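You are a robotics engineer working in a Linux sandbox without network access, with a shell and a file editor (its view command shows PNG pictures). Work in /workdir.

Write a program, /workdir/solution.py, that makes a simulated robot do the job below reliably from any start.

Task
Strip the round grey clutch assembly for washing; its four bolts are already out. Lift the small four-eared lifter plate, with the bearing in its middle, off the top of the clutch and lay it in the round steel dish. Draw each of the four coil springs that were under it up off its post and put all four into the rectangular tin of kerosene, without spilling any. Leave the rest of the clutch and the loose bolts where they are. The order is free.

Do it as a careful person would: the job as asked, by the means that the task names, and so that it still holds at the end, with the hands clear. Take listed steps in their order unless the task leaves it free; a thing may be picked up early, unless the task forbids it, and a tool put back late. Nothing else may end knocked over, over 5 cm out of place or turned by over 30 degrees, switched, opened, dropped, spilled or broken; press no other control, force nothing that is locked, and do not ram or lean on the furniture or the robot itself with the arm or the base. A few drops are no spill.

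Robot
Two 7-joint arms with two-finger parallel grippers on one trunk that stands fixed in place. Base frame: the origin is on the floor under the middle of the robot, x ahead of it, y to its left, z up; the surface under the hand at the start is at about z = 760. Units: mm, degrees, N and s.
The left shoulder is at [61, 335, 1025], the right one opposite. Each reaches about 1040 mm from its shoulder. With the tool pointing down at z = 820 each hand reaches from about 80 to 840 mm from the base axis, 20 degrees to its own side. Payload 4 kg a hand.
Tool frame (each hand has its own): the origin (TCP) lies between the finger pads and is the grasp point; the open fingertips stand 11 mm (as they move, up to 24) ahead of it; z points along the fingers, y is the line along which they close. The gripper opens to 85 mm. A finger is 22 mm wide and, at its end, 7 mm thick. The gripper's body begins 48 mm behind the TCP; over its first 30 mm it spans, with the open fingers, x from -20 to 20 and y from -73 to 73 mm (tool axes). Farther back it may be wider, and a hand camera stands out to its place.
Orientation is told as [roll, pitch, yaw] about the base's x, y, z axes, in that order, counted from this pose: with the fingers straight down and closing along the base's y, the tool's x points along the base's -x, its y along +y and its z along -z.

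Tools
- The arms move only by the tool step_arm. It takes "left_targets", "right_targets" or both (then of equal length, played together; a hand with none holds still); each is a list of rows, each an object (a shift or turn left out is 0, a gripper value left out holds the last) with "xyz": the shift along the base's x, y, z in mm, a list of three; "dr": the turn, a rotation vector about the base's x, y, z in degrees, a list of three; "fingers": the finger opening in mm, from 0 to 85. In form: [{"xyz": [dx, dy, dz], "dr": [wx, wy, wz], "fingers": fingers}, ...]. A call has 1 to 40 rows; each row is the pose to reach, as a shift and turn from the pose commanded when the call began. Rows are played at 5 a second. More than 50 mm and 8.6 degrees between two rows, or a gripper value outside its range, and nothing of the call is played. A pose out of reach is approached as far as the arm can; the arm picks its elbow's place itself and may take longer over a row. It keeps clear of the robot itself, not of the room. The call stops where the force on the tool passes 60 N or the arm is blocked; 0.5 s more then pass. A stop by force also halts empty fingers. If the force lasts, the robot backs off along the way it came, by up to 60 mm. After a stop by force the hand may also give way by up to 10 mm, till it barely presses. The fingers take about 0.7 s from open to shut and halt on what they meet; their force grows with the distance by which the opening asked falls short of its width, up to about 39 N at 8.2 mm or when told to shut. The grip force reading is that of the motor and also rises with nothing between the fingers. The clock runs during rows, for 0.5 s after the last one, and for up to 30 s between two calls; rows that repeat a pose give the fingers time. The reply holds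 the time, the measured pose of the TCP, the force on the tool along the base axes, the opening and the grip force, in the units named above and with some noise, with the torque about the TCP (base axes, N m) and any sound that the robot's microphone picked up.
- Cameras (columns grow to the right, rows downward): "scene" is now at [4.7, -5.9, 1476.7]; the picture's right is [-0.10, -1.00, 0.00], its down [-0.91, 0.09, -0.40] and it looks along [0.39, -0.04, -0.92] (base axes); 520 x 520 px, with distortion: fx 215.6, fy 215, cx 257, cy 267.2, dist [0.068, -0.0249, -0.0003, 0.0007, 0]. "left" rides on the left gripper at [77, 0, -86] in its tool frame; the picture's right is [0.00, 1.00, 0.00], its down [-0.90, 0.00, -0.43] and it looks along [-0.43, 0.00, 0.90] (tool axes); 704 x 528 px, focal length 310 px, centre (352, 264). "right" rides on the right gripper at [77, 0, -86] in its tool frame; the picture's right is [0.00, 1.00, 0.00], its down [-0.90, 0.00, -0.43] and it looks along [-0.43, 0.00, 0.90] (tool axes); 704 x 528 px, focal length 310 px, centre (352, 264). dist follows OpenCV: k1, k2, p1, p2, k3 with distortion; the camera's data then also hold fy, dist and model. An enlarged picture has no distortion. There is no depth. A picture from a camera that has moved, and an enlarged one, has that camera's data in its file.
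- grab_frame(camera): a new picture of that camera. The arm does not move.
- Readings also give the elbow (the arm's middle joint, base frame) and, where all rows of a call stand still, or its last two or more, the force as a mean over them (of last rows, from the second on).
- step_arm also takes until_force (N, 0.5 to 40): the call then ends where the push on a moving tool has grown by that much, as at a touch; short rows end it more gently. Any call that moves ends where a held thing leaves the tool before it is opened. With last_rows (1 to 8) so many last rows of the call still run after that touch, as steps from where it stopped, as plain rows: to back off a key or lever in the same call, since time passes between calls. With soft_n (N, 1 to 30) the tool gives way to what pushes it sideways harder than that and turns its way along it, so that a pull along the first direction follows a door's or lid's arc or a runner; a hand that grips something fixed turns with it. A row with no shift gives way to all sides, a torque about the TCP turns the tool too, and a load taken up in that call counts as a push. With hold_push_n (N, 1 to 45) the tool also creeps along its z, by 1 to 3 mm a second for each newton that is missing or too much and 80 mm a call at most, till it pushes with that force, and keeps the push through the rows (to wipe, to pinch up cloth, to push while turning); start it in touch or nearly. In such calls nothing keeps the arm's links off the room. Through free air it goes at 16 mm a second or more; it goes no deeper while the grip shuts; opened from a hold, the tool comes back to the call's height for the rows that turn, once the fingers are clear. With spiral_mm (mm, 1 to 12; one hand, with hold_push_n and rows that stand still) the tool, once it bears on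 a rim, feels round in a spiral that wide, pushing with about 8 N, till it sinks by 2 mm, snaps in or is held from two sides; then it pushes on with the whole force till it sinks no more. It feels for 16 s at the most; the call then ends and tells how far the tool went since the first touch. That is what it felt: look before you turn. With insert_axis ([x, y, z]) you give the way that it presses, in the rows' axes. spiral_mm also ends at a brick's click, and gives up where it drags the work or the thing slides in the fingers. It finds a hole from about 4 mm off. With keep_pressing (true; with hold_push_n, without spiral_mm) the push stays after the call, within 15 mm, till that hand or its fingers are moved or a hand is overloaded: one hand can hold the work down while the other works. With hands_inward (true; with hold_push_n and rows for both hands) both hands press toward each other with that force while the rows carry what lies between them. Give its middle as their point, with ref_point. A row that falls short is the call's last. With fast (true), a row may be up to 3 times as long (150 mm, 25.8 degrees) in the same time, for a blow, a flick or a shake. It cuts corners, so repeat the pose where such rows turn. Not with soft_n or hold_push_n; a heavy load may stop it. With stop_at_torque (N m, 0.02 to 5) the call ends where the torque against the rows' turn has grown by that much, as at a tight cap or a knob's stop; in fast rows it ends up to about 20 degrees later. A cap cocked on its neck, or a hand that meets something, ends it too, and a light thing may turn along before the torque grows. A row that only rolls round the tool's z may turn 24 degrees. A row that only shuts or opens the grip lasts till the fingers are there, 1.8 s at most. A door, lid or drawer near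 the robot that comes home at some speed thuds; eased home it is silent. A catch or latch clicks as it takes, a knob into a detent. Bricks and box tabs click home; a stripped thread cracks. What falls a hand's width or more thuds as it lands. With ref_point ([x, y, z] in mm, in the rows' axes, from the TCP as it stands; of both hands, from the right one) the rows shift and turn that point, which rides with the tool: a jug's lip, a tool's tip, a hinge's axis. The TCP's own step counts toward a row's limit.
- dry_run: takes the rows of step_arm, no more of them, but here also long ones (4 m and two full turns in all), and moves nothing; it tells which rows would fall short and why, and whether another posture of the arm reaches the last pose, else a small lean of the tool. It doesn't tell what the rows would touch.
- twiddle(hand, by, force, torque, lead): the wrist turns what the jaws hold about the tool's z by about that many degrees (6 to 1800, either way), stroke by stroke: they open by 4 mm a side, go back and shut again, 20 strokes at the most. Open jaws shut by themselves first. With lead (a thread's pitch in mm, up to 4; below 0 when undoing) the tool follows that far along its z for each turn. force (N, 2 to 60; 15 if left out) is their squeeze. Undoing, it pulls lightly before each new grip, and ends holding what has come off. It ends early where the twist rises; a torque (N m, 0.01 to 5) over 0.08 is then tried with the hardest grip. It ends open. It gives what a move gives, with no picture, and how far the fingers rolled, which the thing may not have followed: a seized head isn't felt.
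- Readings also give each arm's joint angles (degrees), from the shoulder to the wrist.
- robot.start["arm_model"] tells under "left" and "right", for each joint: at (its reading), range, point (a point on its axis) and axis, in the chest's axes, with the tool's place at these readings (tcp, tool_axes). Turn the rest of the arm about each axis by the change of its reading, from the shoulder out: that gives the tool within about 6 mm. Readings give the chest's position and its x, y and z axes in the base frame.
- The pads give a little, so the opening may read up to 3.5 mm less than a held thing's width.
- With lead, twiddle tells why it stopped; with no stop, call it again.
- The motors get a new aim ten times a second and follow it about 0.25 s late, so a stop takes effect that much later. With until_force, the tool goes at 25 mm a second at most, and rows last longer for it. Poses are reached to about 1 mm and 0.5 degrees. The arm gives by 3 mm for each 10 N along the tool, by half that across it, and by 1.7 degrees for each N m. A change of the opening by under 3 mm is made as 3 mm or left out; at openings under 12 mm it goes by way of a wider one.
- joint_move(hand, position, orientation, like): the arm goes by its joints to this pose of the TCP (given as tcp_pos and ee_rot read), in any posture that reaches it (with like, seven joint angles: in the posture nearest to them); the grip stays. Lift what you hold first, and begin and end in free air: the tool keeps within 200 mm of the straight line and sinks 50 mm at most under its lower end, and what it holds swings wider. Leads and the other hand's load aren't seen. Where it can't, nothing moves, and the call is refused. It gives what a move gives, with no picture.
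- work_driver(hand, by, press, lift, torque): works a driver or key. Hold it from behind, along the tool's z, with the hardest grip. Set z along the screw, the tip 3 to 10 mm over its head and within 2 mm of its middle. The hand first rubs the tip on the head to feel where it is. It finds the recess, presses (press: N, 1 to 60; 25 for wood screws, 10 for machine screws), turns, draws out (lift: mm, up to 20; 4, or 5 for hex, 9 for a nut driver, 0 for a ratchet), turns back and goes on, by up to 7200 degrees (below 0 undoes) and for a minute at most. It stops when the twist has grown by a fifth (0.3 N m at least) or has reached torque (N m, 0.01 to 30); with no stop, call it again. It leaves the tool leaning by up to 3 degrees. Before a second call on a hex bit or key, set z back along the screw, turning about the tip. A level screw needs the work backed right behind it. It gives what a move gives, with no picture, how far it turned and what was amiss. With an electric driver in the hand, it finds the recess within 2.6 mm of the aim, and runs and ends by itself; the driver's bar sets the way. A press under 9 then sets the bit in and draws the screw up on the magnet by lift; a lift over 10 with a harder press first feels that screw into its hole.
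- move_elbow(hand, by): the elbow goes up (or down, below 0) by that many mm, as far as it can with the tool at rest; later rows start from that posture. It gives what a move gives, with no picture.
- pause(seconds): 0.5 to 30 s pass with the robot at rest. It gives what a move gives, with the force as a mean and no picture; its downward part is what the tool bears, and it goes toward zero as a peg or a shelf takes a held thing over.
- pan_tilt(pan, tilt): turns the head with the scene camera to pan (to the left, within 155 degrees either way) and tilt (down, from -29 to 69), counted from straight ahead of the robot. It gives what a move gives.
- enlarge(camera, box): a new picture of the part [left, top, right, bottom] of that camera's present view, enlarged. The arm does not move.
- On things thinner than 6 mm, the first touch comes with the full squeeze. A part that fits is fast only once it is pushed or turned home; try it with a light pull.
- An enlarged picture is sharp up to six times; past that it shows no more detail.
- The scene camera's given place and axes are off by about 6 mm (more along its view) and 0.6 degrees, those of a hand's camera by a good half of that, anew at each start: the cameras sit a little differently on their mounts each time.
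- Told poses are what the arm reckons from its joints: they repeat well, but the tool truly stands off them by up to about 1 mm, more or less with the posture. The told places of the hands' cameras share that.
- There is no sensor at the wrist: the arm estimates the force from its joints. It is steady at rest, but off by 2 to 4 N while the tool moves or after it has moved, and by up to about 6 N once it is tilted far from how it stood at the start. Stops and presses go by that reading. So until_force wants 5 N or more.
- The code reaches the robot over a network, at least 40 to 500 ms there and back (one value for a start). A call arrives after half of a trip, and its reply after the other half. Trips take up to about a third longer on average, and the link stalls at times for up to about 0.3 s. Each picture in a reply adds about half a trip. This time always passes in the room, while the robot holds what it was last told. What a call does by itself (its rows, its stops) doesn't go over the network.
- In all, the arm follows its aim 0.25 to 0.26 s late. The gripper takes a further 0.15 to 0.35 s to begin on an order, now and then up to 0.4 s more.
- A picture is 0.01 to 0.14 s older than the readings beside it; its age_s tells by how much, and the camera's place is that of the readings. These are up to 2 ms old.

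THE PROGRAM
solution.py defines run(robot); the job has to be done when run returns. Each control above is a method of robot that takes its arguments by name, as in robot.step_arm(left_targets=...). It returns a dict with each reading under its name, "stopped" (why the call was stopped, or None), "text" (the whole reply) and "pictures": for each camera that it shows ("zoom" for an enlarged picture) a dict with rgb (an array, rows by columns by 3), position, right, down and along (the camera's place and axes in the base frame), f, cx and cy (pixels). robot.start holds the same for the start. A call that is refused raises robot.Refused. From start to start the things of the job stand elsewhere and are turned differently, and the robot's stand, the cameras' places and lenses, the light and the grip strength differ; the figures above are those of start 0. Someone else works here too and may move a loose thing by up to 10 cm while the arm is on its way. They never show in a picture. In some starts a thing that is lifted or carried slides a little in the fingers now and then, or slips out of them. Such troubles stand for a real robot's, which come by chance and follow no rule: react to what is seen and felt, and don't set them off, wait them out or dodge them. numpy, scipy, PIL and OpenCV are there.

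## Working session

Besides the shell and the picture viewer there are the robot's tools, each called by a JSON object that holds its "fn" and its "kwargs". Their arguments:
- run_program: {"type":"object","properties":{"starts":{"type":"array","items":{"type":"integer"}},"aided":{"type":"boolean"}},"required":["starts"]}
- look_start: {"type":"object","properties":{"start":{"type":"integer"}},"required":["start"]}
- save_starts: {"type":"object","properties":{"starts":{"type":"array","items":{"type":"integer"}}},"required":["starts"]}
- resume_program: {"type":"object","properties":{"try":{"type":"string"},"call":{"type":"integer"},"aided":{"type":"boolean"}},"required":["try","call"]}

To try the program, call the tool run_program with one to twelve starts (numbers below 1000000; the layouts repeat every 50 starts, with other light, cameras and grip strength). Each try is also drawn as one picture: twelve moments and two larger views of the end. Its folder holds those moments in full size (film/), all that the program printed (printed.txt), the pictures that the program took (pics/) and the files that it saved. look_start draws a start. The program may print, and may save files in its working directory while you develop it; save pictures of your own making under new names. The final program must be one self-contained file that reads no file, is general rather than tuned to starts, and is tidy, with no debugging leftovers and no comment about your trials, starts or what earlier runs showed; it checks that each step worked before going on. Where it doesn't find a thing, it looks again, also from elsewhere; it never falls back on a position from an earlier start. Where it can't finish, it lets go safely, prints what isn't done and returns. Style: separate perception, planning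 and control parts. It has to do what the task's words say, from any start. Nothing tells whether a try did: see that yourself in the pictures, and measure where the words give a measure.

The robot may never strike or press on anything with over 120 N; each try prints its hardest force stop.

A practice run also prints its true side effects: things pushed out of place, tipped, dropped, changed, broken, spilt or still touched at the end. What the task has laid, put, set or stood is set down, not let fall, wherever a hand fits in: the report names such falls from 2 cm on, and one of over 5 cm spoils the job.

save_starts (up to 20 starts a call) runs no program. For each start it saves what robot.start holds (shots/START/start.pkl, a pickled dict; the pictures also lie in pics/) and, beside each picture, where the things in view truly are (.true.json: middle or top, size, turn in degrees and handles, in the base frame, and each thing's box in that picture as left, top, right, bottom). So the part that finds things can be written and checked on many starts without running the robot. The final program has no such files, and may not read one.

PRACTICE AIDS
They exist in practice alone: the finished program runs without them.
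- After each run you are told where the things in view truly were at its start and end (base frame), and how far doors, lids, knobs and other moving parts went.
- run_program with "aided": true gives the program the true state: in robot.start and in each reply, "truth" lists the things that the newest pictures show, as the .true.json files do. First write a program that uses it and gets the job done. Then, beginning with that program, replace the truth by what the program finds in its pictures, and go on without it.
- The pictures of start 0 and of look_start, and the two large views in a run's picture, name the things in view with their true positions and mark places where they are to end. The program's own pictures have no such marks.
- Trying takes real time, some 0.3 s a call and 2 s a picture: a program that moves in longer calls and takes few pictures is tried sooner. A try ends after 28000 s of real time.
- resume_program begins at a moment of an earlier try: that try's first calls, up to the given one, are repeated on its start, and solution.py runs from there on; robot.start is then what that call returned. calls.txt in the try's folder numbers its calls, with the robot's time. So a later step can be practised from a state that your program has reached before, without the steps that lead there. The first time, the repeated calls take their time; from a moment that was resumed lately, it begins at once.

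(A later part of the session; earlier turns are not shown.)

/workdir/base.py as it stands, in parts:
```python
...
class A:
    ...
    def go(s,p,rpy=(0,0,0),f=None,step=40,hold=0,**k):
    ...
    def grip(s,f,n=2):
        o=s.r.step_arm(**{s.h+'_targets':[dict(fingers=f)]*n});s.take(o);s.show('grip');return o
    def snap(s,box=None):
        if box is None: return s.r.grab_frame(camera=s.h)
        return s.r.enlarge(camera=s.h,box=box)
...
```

```bash
cd /workdir; grep -v "^\[{" runs/003_start0/printed.txt | cut -c1-330; ls runs/003_start0/pics/*.png
```

```text
go 2.1 [479.3, -199.7, 849.8] [0.0, 0.0, 0.0] F [-0.2, 0.8, 1.6] w 85.1 0.1 None []
grip 3.2 [479.4, -199.9, 850.2] [0.0, -0.1, 0.0] F [-0.1, 0.8, 1.7] w 85.1 0.0 None []
go 4.2 [480.6, -200.0, 791.1] [0.0, 0.1, 0.0] F [-2.1, 0.3, -0.7] w 85.1 0.0 None []
go 8.4 [480.1, -200.0, 770.8] [0.0, 0.0, 0.0] F [-1.5, 1.4, 1.0] w 85.1 0.8 stopped in row 17 (right hand): the force on the tool changed by as much as was asked; the commanded pose now lies on the row's line, as far along as the tool got ["stopped in row 17 (right hand): the force on the tool changed by as much as was asked; th
pause 9.5 [480.2, -200.2, 770.8] [0.0, 0.0, -0.1] F [-1.5, 1.4, 0.7] w 85.1 0.0 None []
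go 10.3 [480.2, -200.2, 772.0] [0.0, -0.1, -0.1] F [-1.3, 1.4, 0.0] w 85.1 0.1 None []
go 11.1 [480.1, -200.3, 773.1] [0.0, -0.1, -0.1] F [-1.2, 1.4, -0.4] w 85.1 0.0 None []
go 11.9 [479.8, -199.5, 800.1] [0.0, -0.1, 0.5] F [0.9, -0.1, -1.0] w 85.1 0.1 None []
grip 13.3 [479.7, -199.6, 799.7] [0.0, 0.0, 0.5] F [0.8, -0.1, -1.1] w 60.5 0.1 None []
go 14.1 [479.7, -200.5, 792.2] [0.0, 0.1, 0.0] F [0.4, 0.8, -0.9] w 60.5 0.1 None []
go 17.4 [480.5, -200.4, 778.8] [0.0, 0.0, 0.0] F [0.2, 0.8, 0.8] w 60.5 0.2 stopped in row 13 (right hand): the force on the tool changed by as much as was asked; the commanded pose now lies on the row's line, as far along as the tool got ["stopped in row 13 (right hand): the force on the tool changed by as much as was asked; th
pause 18.5 [480.5, -200.4, 778.8] [0.0, 0.0, 0.0] F [0.3, 0.9, 0.3] w 60.5 0.6 None []
go 19.4 [480.6, -199.3, 779.8] [0.0, 0.0, 0.0] F [0.3, 0.6, -0.8] w 60.5 0.0 None []
go 20.2 [480.5, -199.5, 781.0] [0.0, 0.0, 0.0] F [0.0, 0.2, -1.1] w 60.5 0.1 None []
go 21.0 [480.8, -200.4, 800.2] [0.0, -0.1, 0.0] F [0.0, 0.2, -0.3] w 60.5 0.2 None []
grip 22.4 [479.6, -200.1, 799.8] [0.0, 0.0, 0.0] F [0.0, 0.4, 0.0] w 46.4 0.1 None []
go 23.2 [480.0, -199.9, 791.5] [0.0, 0.0, 0.0] F [-0.9, 0.4, 0.5] w 46.4 0.1 None []
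go 26.2 [480.6, -200.0, 781.6] [0.0, 0.0, 0.0] F [-0.6, -0.3, 0.3] w 46.4 0.0 stopped in row 11 (right hand): the force on the tool changed by as much as was asked; the commanded pose now lies on the row's line, as far along as the tool got ["stopped in row 11 (right hand): the force on the tool changed by as much as was asked; 
pause 27.4 [480.6, -200.0, 781.6] [0.0, 0.0, 0.0] F [-0.7, -0.4, -0.3] w 46.4 0.2 None []
go 28.2 [480.5, -200.0, 782.7] [0.0, 0.0, 0.0] F [-0.6, -0.4, -0.8] w 46.4 0.0 None []
go 29.0 [480.6, -200.1, 783.8] [0.0, 0.0, 0.0] F [-0.7, -0.7, -1.1] w 46.4 0.2 None []
go 29.8 [480.1, -200.0, 800.0] [0.0, -0.1, 0.0] F [-1.8, -0.4, -2.2] w 46.4 0.1 None []
grip 31.3 [480.1, -199.8, 799.8] [0.0, 0.0, 0.0] F [-1.7, -0.3, -2.2] w 30.4 0.1 None []
go 32.1 [479.6, -199.7, 792.0] [0.0, 0.0, 0.0] F [-0.7, -0.1, -0.9] w 30.4 0.0 None []
go 34.6 [479.5, -200.5, 783.6] [0.0, 0.0, 0.0] F [-0.8, 0.6, 0.4] w 30.4 0.1 stopped in row 9 (right hand): the force on the tool changed by as much as was asked; the commanded pose now lies on the row's line, as far along as the tool got ["stopped in row 9 (right hand): the force on the tool changed by as much as was asked; the
pause 35.7 [479.6, -200.5, 783.6] [0.0, 0.0, 0.0] F [-0.8, 0.7, -0.3] w 30.4 0.0 None []
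go 36.5 [479.5, -200.4, 784.6] [0.0, 0.0, 0.0] F [-0.7, 0.9, -0.7] w 30.4 0.1 None []
go 37.4 [479.5, -200.5, 785.6] [0.0, -0.1, 0.0] F [-0.9, 0.9, -1.0] w 30.4 0.0 None []
go 38.2 [480.5, -200.0, 800.3] [0.1, 0.2, 0.0] F [-0.1, -0.3, -1.1] w 30.4 0.1 None []
grip 39.6 [480.3, -199.9, 800.1] [0.1, 0.2, 0.0] F [-0.6, -0.3, -0.9] w 17.3 0.1 None []
go 40.4 [480.1, -199.8, 791.4] [0.1, 0.3, 0.0] F [0.3, -0.7, 0.0] w 17.3 0.1 None []
go 42.9 [479.6, -199.8, 784.3] [0.0, 0.1, -0.1] F [1.4, -0.1, 0.4] w 17.3 0.0 stopped in row 8 (right hand): the force on the tool changed by as much as was asked; the commanded pose now lies on the row's line, as far along as the tool got ["stopped in row 8 (right hand): the force on the tool changed by as much as was asked; th
pause 44.0 [479.6, -199.8, 784.3] [0.0, 0.1, -0.1] F [1.2, -0.2, 0.0] w 17.3 0.1 None []
go 44.8 [479.5, -200.0, 785.4] [0.0, 0.1, -0.1] F [1.4, -0.8, -0.9] w 17.3 0.1 None []
go 45.6 [479.7, -199.9, 786.7] [0.0, -0.4, -0.1] F [0.7, -0.9, -1.4] w 17.3 0.1 None []
go 46.4 [480.0, -200.1, 799.9] [0.0, 0.0, -0.1] F [0.3, 0.4, -0.8] w 17.3 0.0 None []
grip 47.8 [480.0, -200.0, 799.7] [0.0, 0.1, -0.1] F [0.2, 0.4, -0.9] w 0.0 28.7 None []
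go 48.6 [480.3, -199.8, 791.6] [0.0, 0.1, 0.0] F [-0.7, 0.9, 0.0] w 0.0 29.5 None []
go 51.2 [479.8, -200.8, 784.0] [0.0, 0.1, -0.1] F [-0.4, 0.5, 1.0] w 0.0 29.0 stopped in row 9 (right hand): the force on the tool changed by as much as was asked; the commanded pose now lies on the row's line, as far along as the tool got ["stopped in row 9 (right hand): the force on the tool changed by as much as was asked; th
pause 52.4 [480.0, -200.7, 784.0] [0.0, 0.1, -0.1] F [-0.1, 0.6, 0.3] w 0.0 29.4 None []
go 53.2 [480.0, -200.6, 785.2] [0.0, 0.0, -0.1] F [0.2, 0.7, 0.3] w 0.0 29.2 None []
go 54.0 [480.1, -200.8, 786.2] [0.0, 0.0, 0.4] F [-0.5, 0.7, 0.6] w 0.0 28.4 None []
go 54.8 [480.0, -200.1, 799.4] [0.0, 0.1, -0.1] F [-0.4, 2.0, 0.0] w 0.0 29.2 None []
go 56.2 [499.8, -98.5, 900.2] [-0.3, -0.2, -0.2] F [0.9, 1.5, -0.8] w 62.1 0.1 None []
go 58.3 [600.7, -2.1, 861.0] [-0.1, -0.1, 0.4] F [1.1, 2.0, 0.3] w 62.1 0.1 None []
go 59.9 [599.9, -0.2, 858.6] [0.4, -0.1, -0.1] F [0.7, 1.8, 0.7] w 62.1 0.2 None []
go 61.6 [599.3, -0.8, 822.2] [-0.2, 0.0, -0.1] F [-0.3, 2.4, -0.6] w 62.1 0.0 None []
go 62.4 [600.4, 0.6, 821.5] [-0.2, 0.0, -0.1] F [-0.7, 1.8, -0.2] w 62.1 0.1 None []
grip 64.7 [600.5, 0.3, 821.8] [-0.2, 0.0, -0.1] F [-0.7, 1.8, -0.2] w 42.2 37.6 None []
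go 66.7 [600.1, -0.0, 849.9] [0.3, 0.0, -0.1] F [0.3, 0.4, -1.6] w 42.2 37.9 None []
go 69.9 [595.4, -445.3, 879.8] [0.2, 0.4, 0.2] F [0.1, 1.6, -1.0] w 42.2 37.4 None []
go 71.0 [597.0, -445.1, 809.7] [-0.1, -0.1, 0.2] F [0.9, 0.6, 1.1] w 42.2 37.1 None []
go 73.7 [596.4, -445.8, 796.3] [0.0, -0.1, 0.1] F [0.0, 0.3, 2.2] w 42.2 37.4 stopped in row 10 (right hand): the force on the tool changed by as much as was asked; the commanded pose now lies on the row's line, as far along as the tool got ["stopped in row 10 (right hand): the force on the tool changed by as much as was asked; 
grip 75.3 [596.3, -445.8, 796.1] [0.0, -0.1, 0.2] F [0.0, 0.3, 1.3] w 59.5 0.1 None []
go 76.5 [595.6, -444.9, 900.9] [0.0, -0.2, 0.1] F [-0.1, 1.5, 0.2] w 59.5 0.1 None []
go 79.6 [639.8, 0.0, 860.8] [0.0, 0.0, 0.0] F [-0.8, -0.8, -1.2] w 85.1 0.1 None []
go 81.5 [600.2, -1.0, 849.2] [0.0, 0.0, -0.1] F [0.1, -2.0, -0.5] w 85.1 0.1 None []
go 83.5 [600.7, 0.2, 850.3] [0.0, 0.0, 45.3] F [-0.7, 0.1, 0.1] w 85.1 0.1 None []
go 87.5 [598.7, -0.5, 849.8] [0.1, 0.2, -45.2] F [0.0, -2.0, -1.3] w 85.1 0.0 None []
go 90.7 [581.8, 18.9, 850.2] [0.1, -0.2, 45.1] F [0.4, -1.5, -2.6] w 31.7 0.0 None []
go 92.2 [581.6, 18.6, 829.1] [0.1, -0.2, 44.9] F [0.4, -1.5, -1.2] w 31.7 0.1 None []
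go 95.8 [582.1, 18.8, 814.7] [-0.1, 0.2, 44.8] F [-0.1, 0.0, 0.0] w 32.0 0.3 stopped in row 14 (left hand): the force on the tool changed by as much as was asked; the commanded pose now lies on the row's line, as far along as the tool got ["stopped in row 14 (left hand): the force on the tool changed by as much as was asked; the
go 96.6 [582.4, 18.8, 816.8] [-0.2, 0.2, 44.8] F [0.2, -0.2, -1.4] w 31.7 0.1 None []
grip 98.4 [582.5, 18.8, 816.8] [0.0, -0.1, 45.2] F [-0.1, -0.1, -1.1] w 15.7 39.0 None []
go 101.2 [581.9, 18.9, 857.0] [-0.1, 0.0, 45.2] F [-1.3, -0.9, -2.5] w 15.7 38.7 None []
go 102.4 [582.3, 18.6, 906.7] [-0.1, 0.0, 44.7] F [0.4, -1.4, -1.1] w 15.7 39.1 None []
go 104.2 [454.4, 220.0, 909.7] [-0.1, 0.2, 0.0] F [-0.3, -1.3, -0.7] w 15.7 38.8 None []
go 105.4 [455.6, 218.4, 830.7] [0.0, -0.2, 0.1] F [-0.1, -1.5, -0.5] w 15.7 38.7 None []
go 109.4 [454.4, 218.6, 809.6] [0.0, -0.2, 0.1] F [-0.3, -0.3, 0.5] w 15.7 38.6 stopped in row 17 (left hand): the force on the tool changed by as much as was asked; the commanded pose now lies on the row's line, as far along as the tool got ["stopped in row 17 (left hand): the force on the tool changed by as much as was asked; 
grip 111.0 [455.3, 218.4, 809.4] [0.0, -0.2, 0.1] F [-0.4, -0.1, 0.0] w 34.9 0.0 None []
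go 112.2 [454.9, 218.9, 910.5] [0.0, -0.1, 0.1] F [-0.7, -1.8, 0.1] w 34.9 0.1 None []
runs/003_start0/pics/000_left.png
runs/003_start0/pics/000_right.png
runs/003_start0/pics/000_scene.png
runs/003_start0/pics/004_right.png
runs/003_start0/pics/014_right.png
runs/003_start0/pics/023_right.png
runs/003_start0/pics/033_right.png
runs/003_start0/pics/042_right.png
runs/003_start0/pics/052_right.png
runs/003_start0/pics/063_right.png
runs/003_start0/pics/066_right.png
runs/003_start0/pics/068_right.png
runs/003_start0/pics/071_right.png
runs/003_start0/pics/073_right.png
runs/003_start0/pics/077_right.png
runs/003_start0/pics/080_right.png
runs/003_start0/pics/083_zoom.png
runs/003_start0/pics/085_zoom.png
runs/003_start0/pics/087_zoom.png
runs/003_start0/pics/090_zoom.png
runs/003_start0/pics/093_left.png
runs/003_start0/pics/097_left.png
runs/003_start0/pics/099_left.png
runs/003_start0/pics/102_left.png
runs/003_start0/pics/105_left.png
runs/003_start0/pics/109_left.png
runs/003_start0/pics/112_left.png
```

```bash
cd /workdir; cat > mont.py <<'E'
import cv2,sys,numpy as np
def mont(files,out,cols=3,crop=None,scale=1):
    ims=[]
    for f in files:
        im=cv2.imread(f) if isinstance(f,str) else f
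        if crop: im=im[crop[1]:crop[3],crop[0]:crop[2]]
        im=cv2.resize(im,None,fx=scale,fy=scale,interpolation=cv2.INTER_CUBIC if scale>1 else cv2.INTER_AREA)
        if isinstance(f,str): cv2.putText(im,f.split('/')[-1],(3,14),0,0.5,(0,255,255),1)
        ims.append(im)
    h=max(i.shape[0] for i in ims);w=max(i.shape[1] for i in ims)
    rows=(len(ims)+cols-1)//cols
    M=np.zeros((rows*h,cols*w,3),np.uint8)
    for k,i in enumerate(ims):
        M[k//cols*h:k//cols*h+i.shape[0],k%cols*w:k%cols*w+i.shape[1]]=i
    cv2.imwrite(out,M)
E
python3 -c "
from mont import *
p='runs/003_start0/pics/'
mont([p+f'{n:03d}_right.png' for n in (66,68,71,73,77,80)],'m1.png',3,(202,150,502,450),1.7)
mont([p+f'{n:03d}_zoom.png' for n in (83,85,87,90)],'m2.png',2)
mont([p+f'{n:03d}_left.png' for n in (93,97,99,102,109,112)],'m3.png',3,(202,150,502,450),1.7)
"
```

```text
(no output)
```

View /workdir/m1.png

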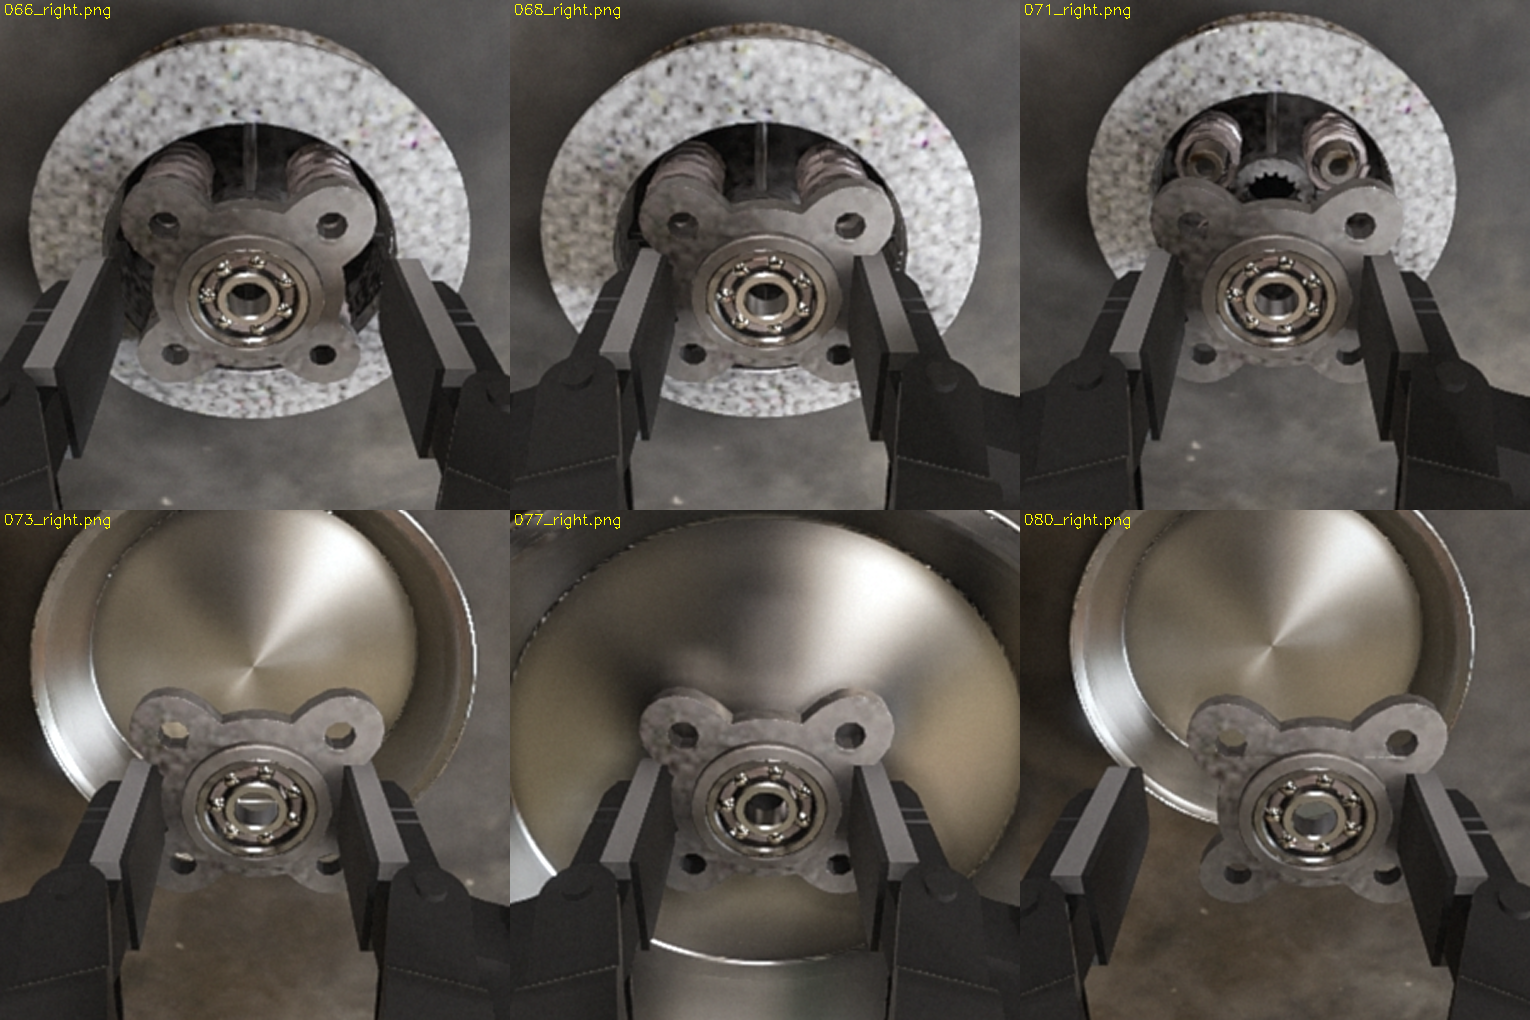

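View /workdir/m2.png

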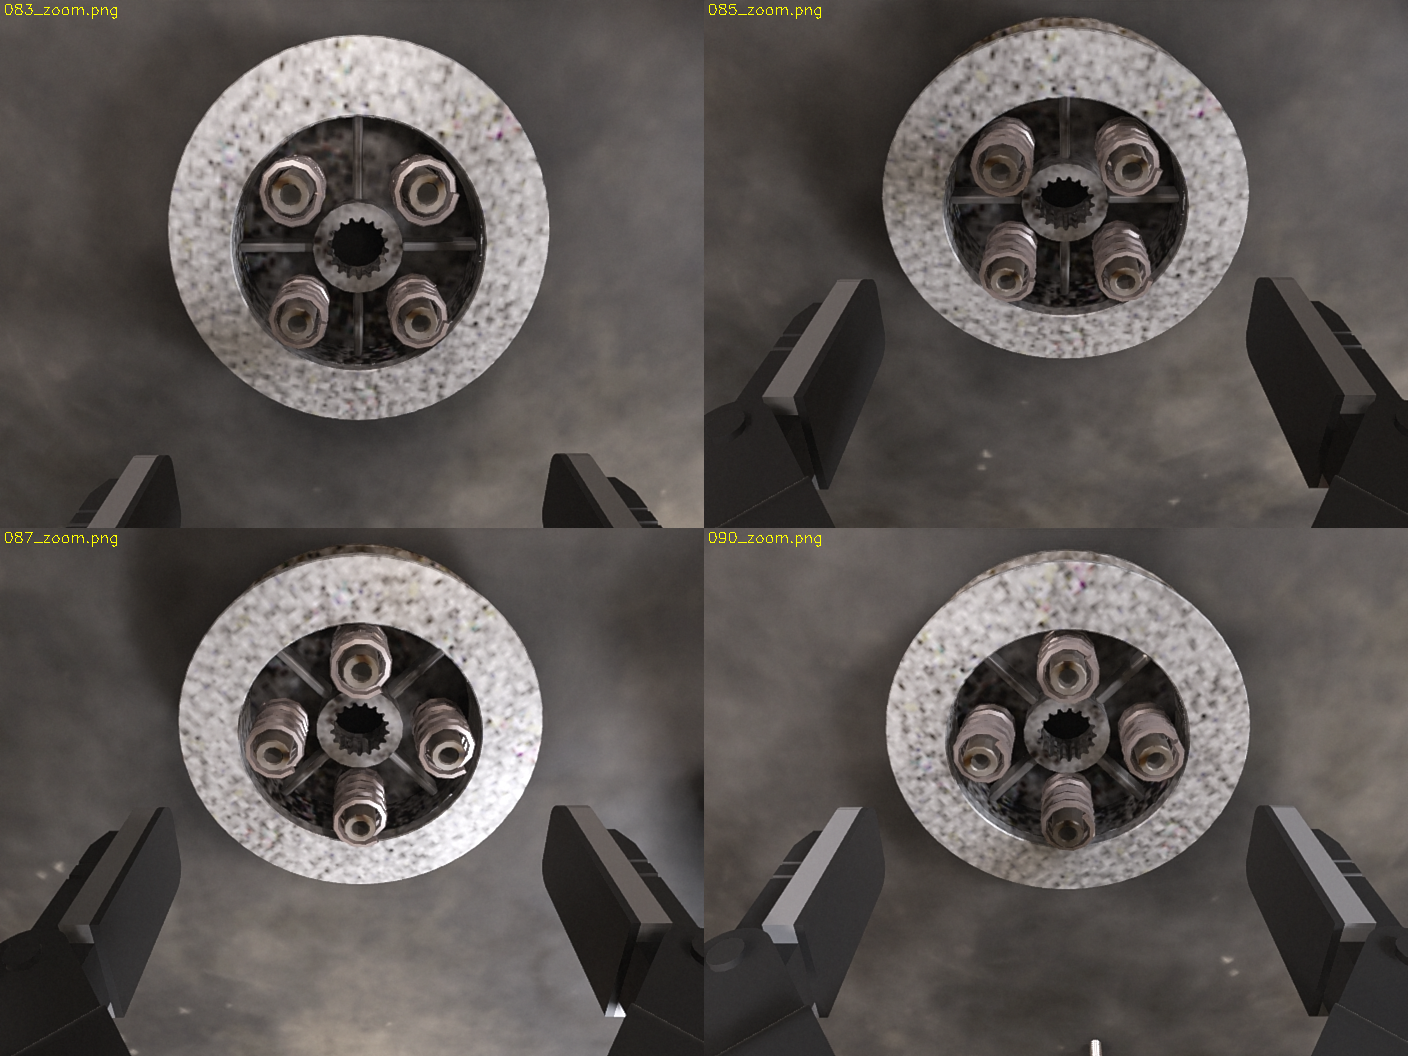

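View /workdir/m3.png

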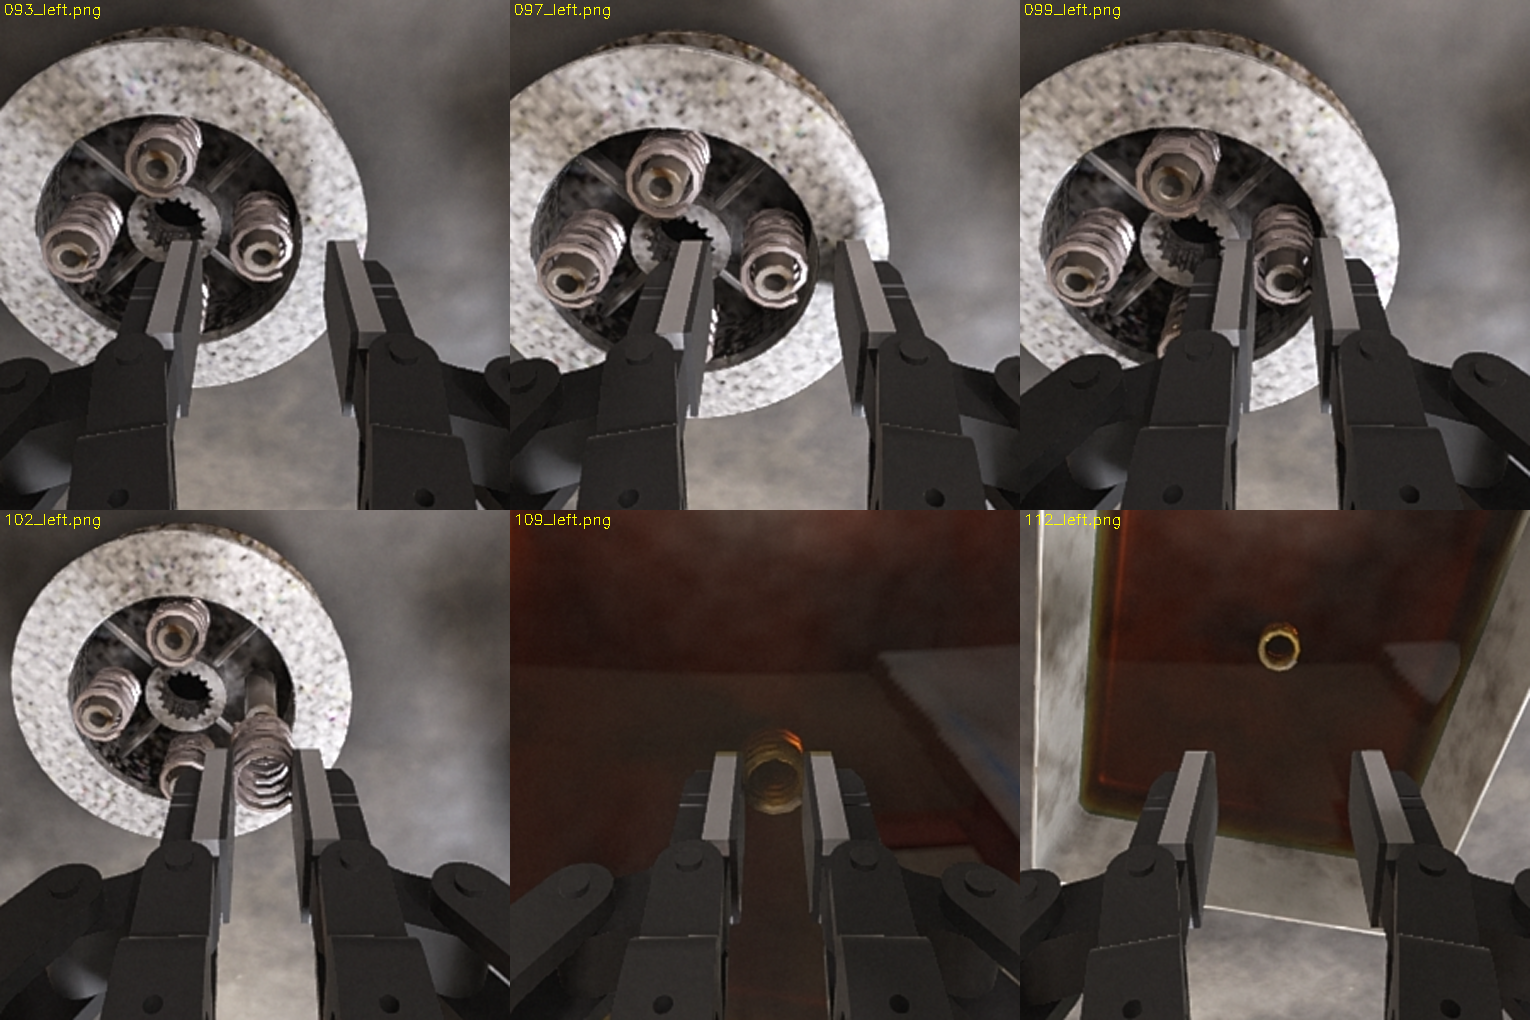

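```bash
cd /workdir; cat base.py > solution.py; cat >> solution.py <<'E'
def tip(w): return 24.3-57.15*(1-np.sqrt(1-((w/2-5)/57.15)**2))
K={}
LOG=[]
def look(a,tag,box=None):
    o=a.snap(box)
    LOG.append((tag,a.h,a.o,o))
    for t in o['truth']:
        if t['name'] in('clutch lifter plate','kerosene wash tin','parts dish','clutch pressure plate'): K[t['name']]=t
    print('   ',tag,[(t['name'][-6:],t['centre'],t['yaw'],t['tilt']) for t in o['truth'] if t['name'] in('clutch lifter plate','worn clutch spring','kerosene wash tin','steel parts dish','clutch pressure plate')])
    return o
def dirv(yaw): return np.array([np.cos(np.radians(yaw)),np.sin(np.radians(yaw)),0])
def run(robot):
    a=A(robot,'right');b=A(robot,'left')
    b.go([540,300,1100]);a.go([540,-280,1100])
    look(a,'survey');look(b,'survey')
    c=np.array(K['clutch pressure plate']['centre']);c[2]=0
    a.go(c+dirv(-45)*50+[0,0,960],(0,0,-45));look(a,'cal')
    a.go(c+dirv(-135)*30+[0,0,870],(0,0,-135));look(a,'cal')
    a.go(c+dirv(-45)*30+[0,0,870],(0,0,-45));look(a,'cal')
    c=np.array(K['clutch pressure plate']['centre']);c[2]=0
    a.go(c+[0,0,835],(0,0,-45));look(a,'hover')
    a.go(c+[0,0,810],(0,0,-45),step=10)
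    a.go(c+[0,0,790],(0,0,-45),step=1.5,until_force=6)
    ring=a.p[2]-tip(85)
    a.go(c+[0,0,ring+8+tip(70)],(0,0,-45))
    a.grip(0);look(a,'gripped')
    a.go(a.p+[0,0,15],(0,0,-45),step=4);look(a,'lift')
    a.go(c+[0,0,880],(0,0,-45),step=20);look(a,'lifted')
    d=np.array(K['parts dish']['top']);d[2]=0
    a.go(d+dirv(-45)*30+[0,0,900],(0,0,-45),step=25);look(a,'dish')
    d=np.array(K['parts dish']['top']);d[2]=0
    a.go(d+[0,0,840],(0,0,-45),step=25);look(a,'dishlow')
    d=np.array(K['parts dish']['top']);d[2]=0
    a.go(d+[0,0,840],(0,0,-45),step=25)
    a.go(d+[0,0,803],(0,0,-45),step=15)
    a.go(d+[0,0,775],(0,0,-45),step=1.5,until_force=6)
    look(a,'down')
    a.grip(85)
    a.go(d+dirv(-45)*0+[0,0,850],(0,0,-45),step=20)
    a.go(d+dirv(-45)*40+[0,0,920],(0,0,-45),step=25);look(a,'released')
    a.go([480,-330,1050],(0,0,-45))
    b.go(c+dirv(45)*50+[0,0,960],(0,0,45));look(b,'cal')
    b.go(c+dirv(135)*30+[0,0,870],(0,0,135));look(b,'cal')
    b.go(c+dirv(45)*30+[0,0,870],(0,0,45));look(b,'cal')
    for i,(az,yaw) in enumerate(((135,45),(-45,45),(45,135),(-135,135))):
        c=np.array(K['clutch pressure plate']['centre']);c[2]=0
        s=c+26*dirv(az);R=(0,0,yaw)
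        b.go(s+[0,0,900],R,f=30)
        b.go(s+[0,0,845],R,step=20);look(b,'hover')
        b.go(s+[0,0,821],R,step=10)
        b.go(s+[0,0,805],R,step=1.5,until_force=6)
        b.go([s[0],s[1],b.p[2]+1.5],R)
        b.grip(0)
        b.go(b.p+[0,0,36],R,step=4);look(b,'drawn')
        b.go(s+[0,0,900],R,step=20)
        def spot():
            t=K['kerosene wash tin'];q=np.array(t['centre']);q[2]=0
            return q,q+dirv(t['yaw'])*(25 if i%2 else -25)+dirv(t['yaw']+90)*(22 if i//2 else -22)
        q,p=spot()
        b.go(q+dirv(yaw)*40+[0,0,960],R,step=25);look(b,'tin')
        q,p=spot()
        b.go(p+[0,0,895],R,step=25);look(b,'tinlow')
        q,p=spot()
        b.go(p+[0,0,895],R,step=25)
        b.go(p+[0,0,822],R,step=15)
        b.go(p+[0,0,790],R,step=1.5,until_force=5)
        b.grip(30)
        b.go(p+[0,0,900],R,step=20);look(b,'released')
    b.go(c+dirv(45)*30+[0,0,900],(0,0,45),f=85);look(b,'endclutch')
    b.go(q+dirv(45)*50+[0,0,960],(0,0,45));look(b,'endtin')
    pickle.dump(LOG,open('log.pkl','wb'))
E
sed -i 's/,o\[.stopped.\],\[l for l in/,[l[:150] for l in/' solution.py base.py; grep -n "print(tag" solution.py
```

```text
12:        print(tag,o['clock'],o[h+'_tcp_pos'],o[h+'_ee_rot'],'F',o[h+'_wrist_force'],'w',o[h+'_opening'],o[h+'_finger_force'],[l[:150] for l in o['text'].split('\n') if not l.startswith(('left','right','clock','chest','head'))])
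```

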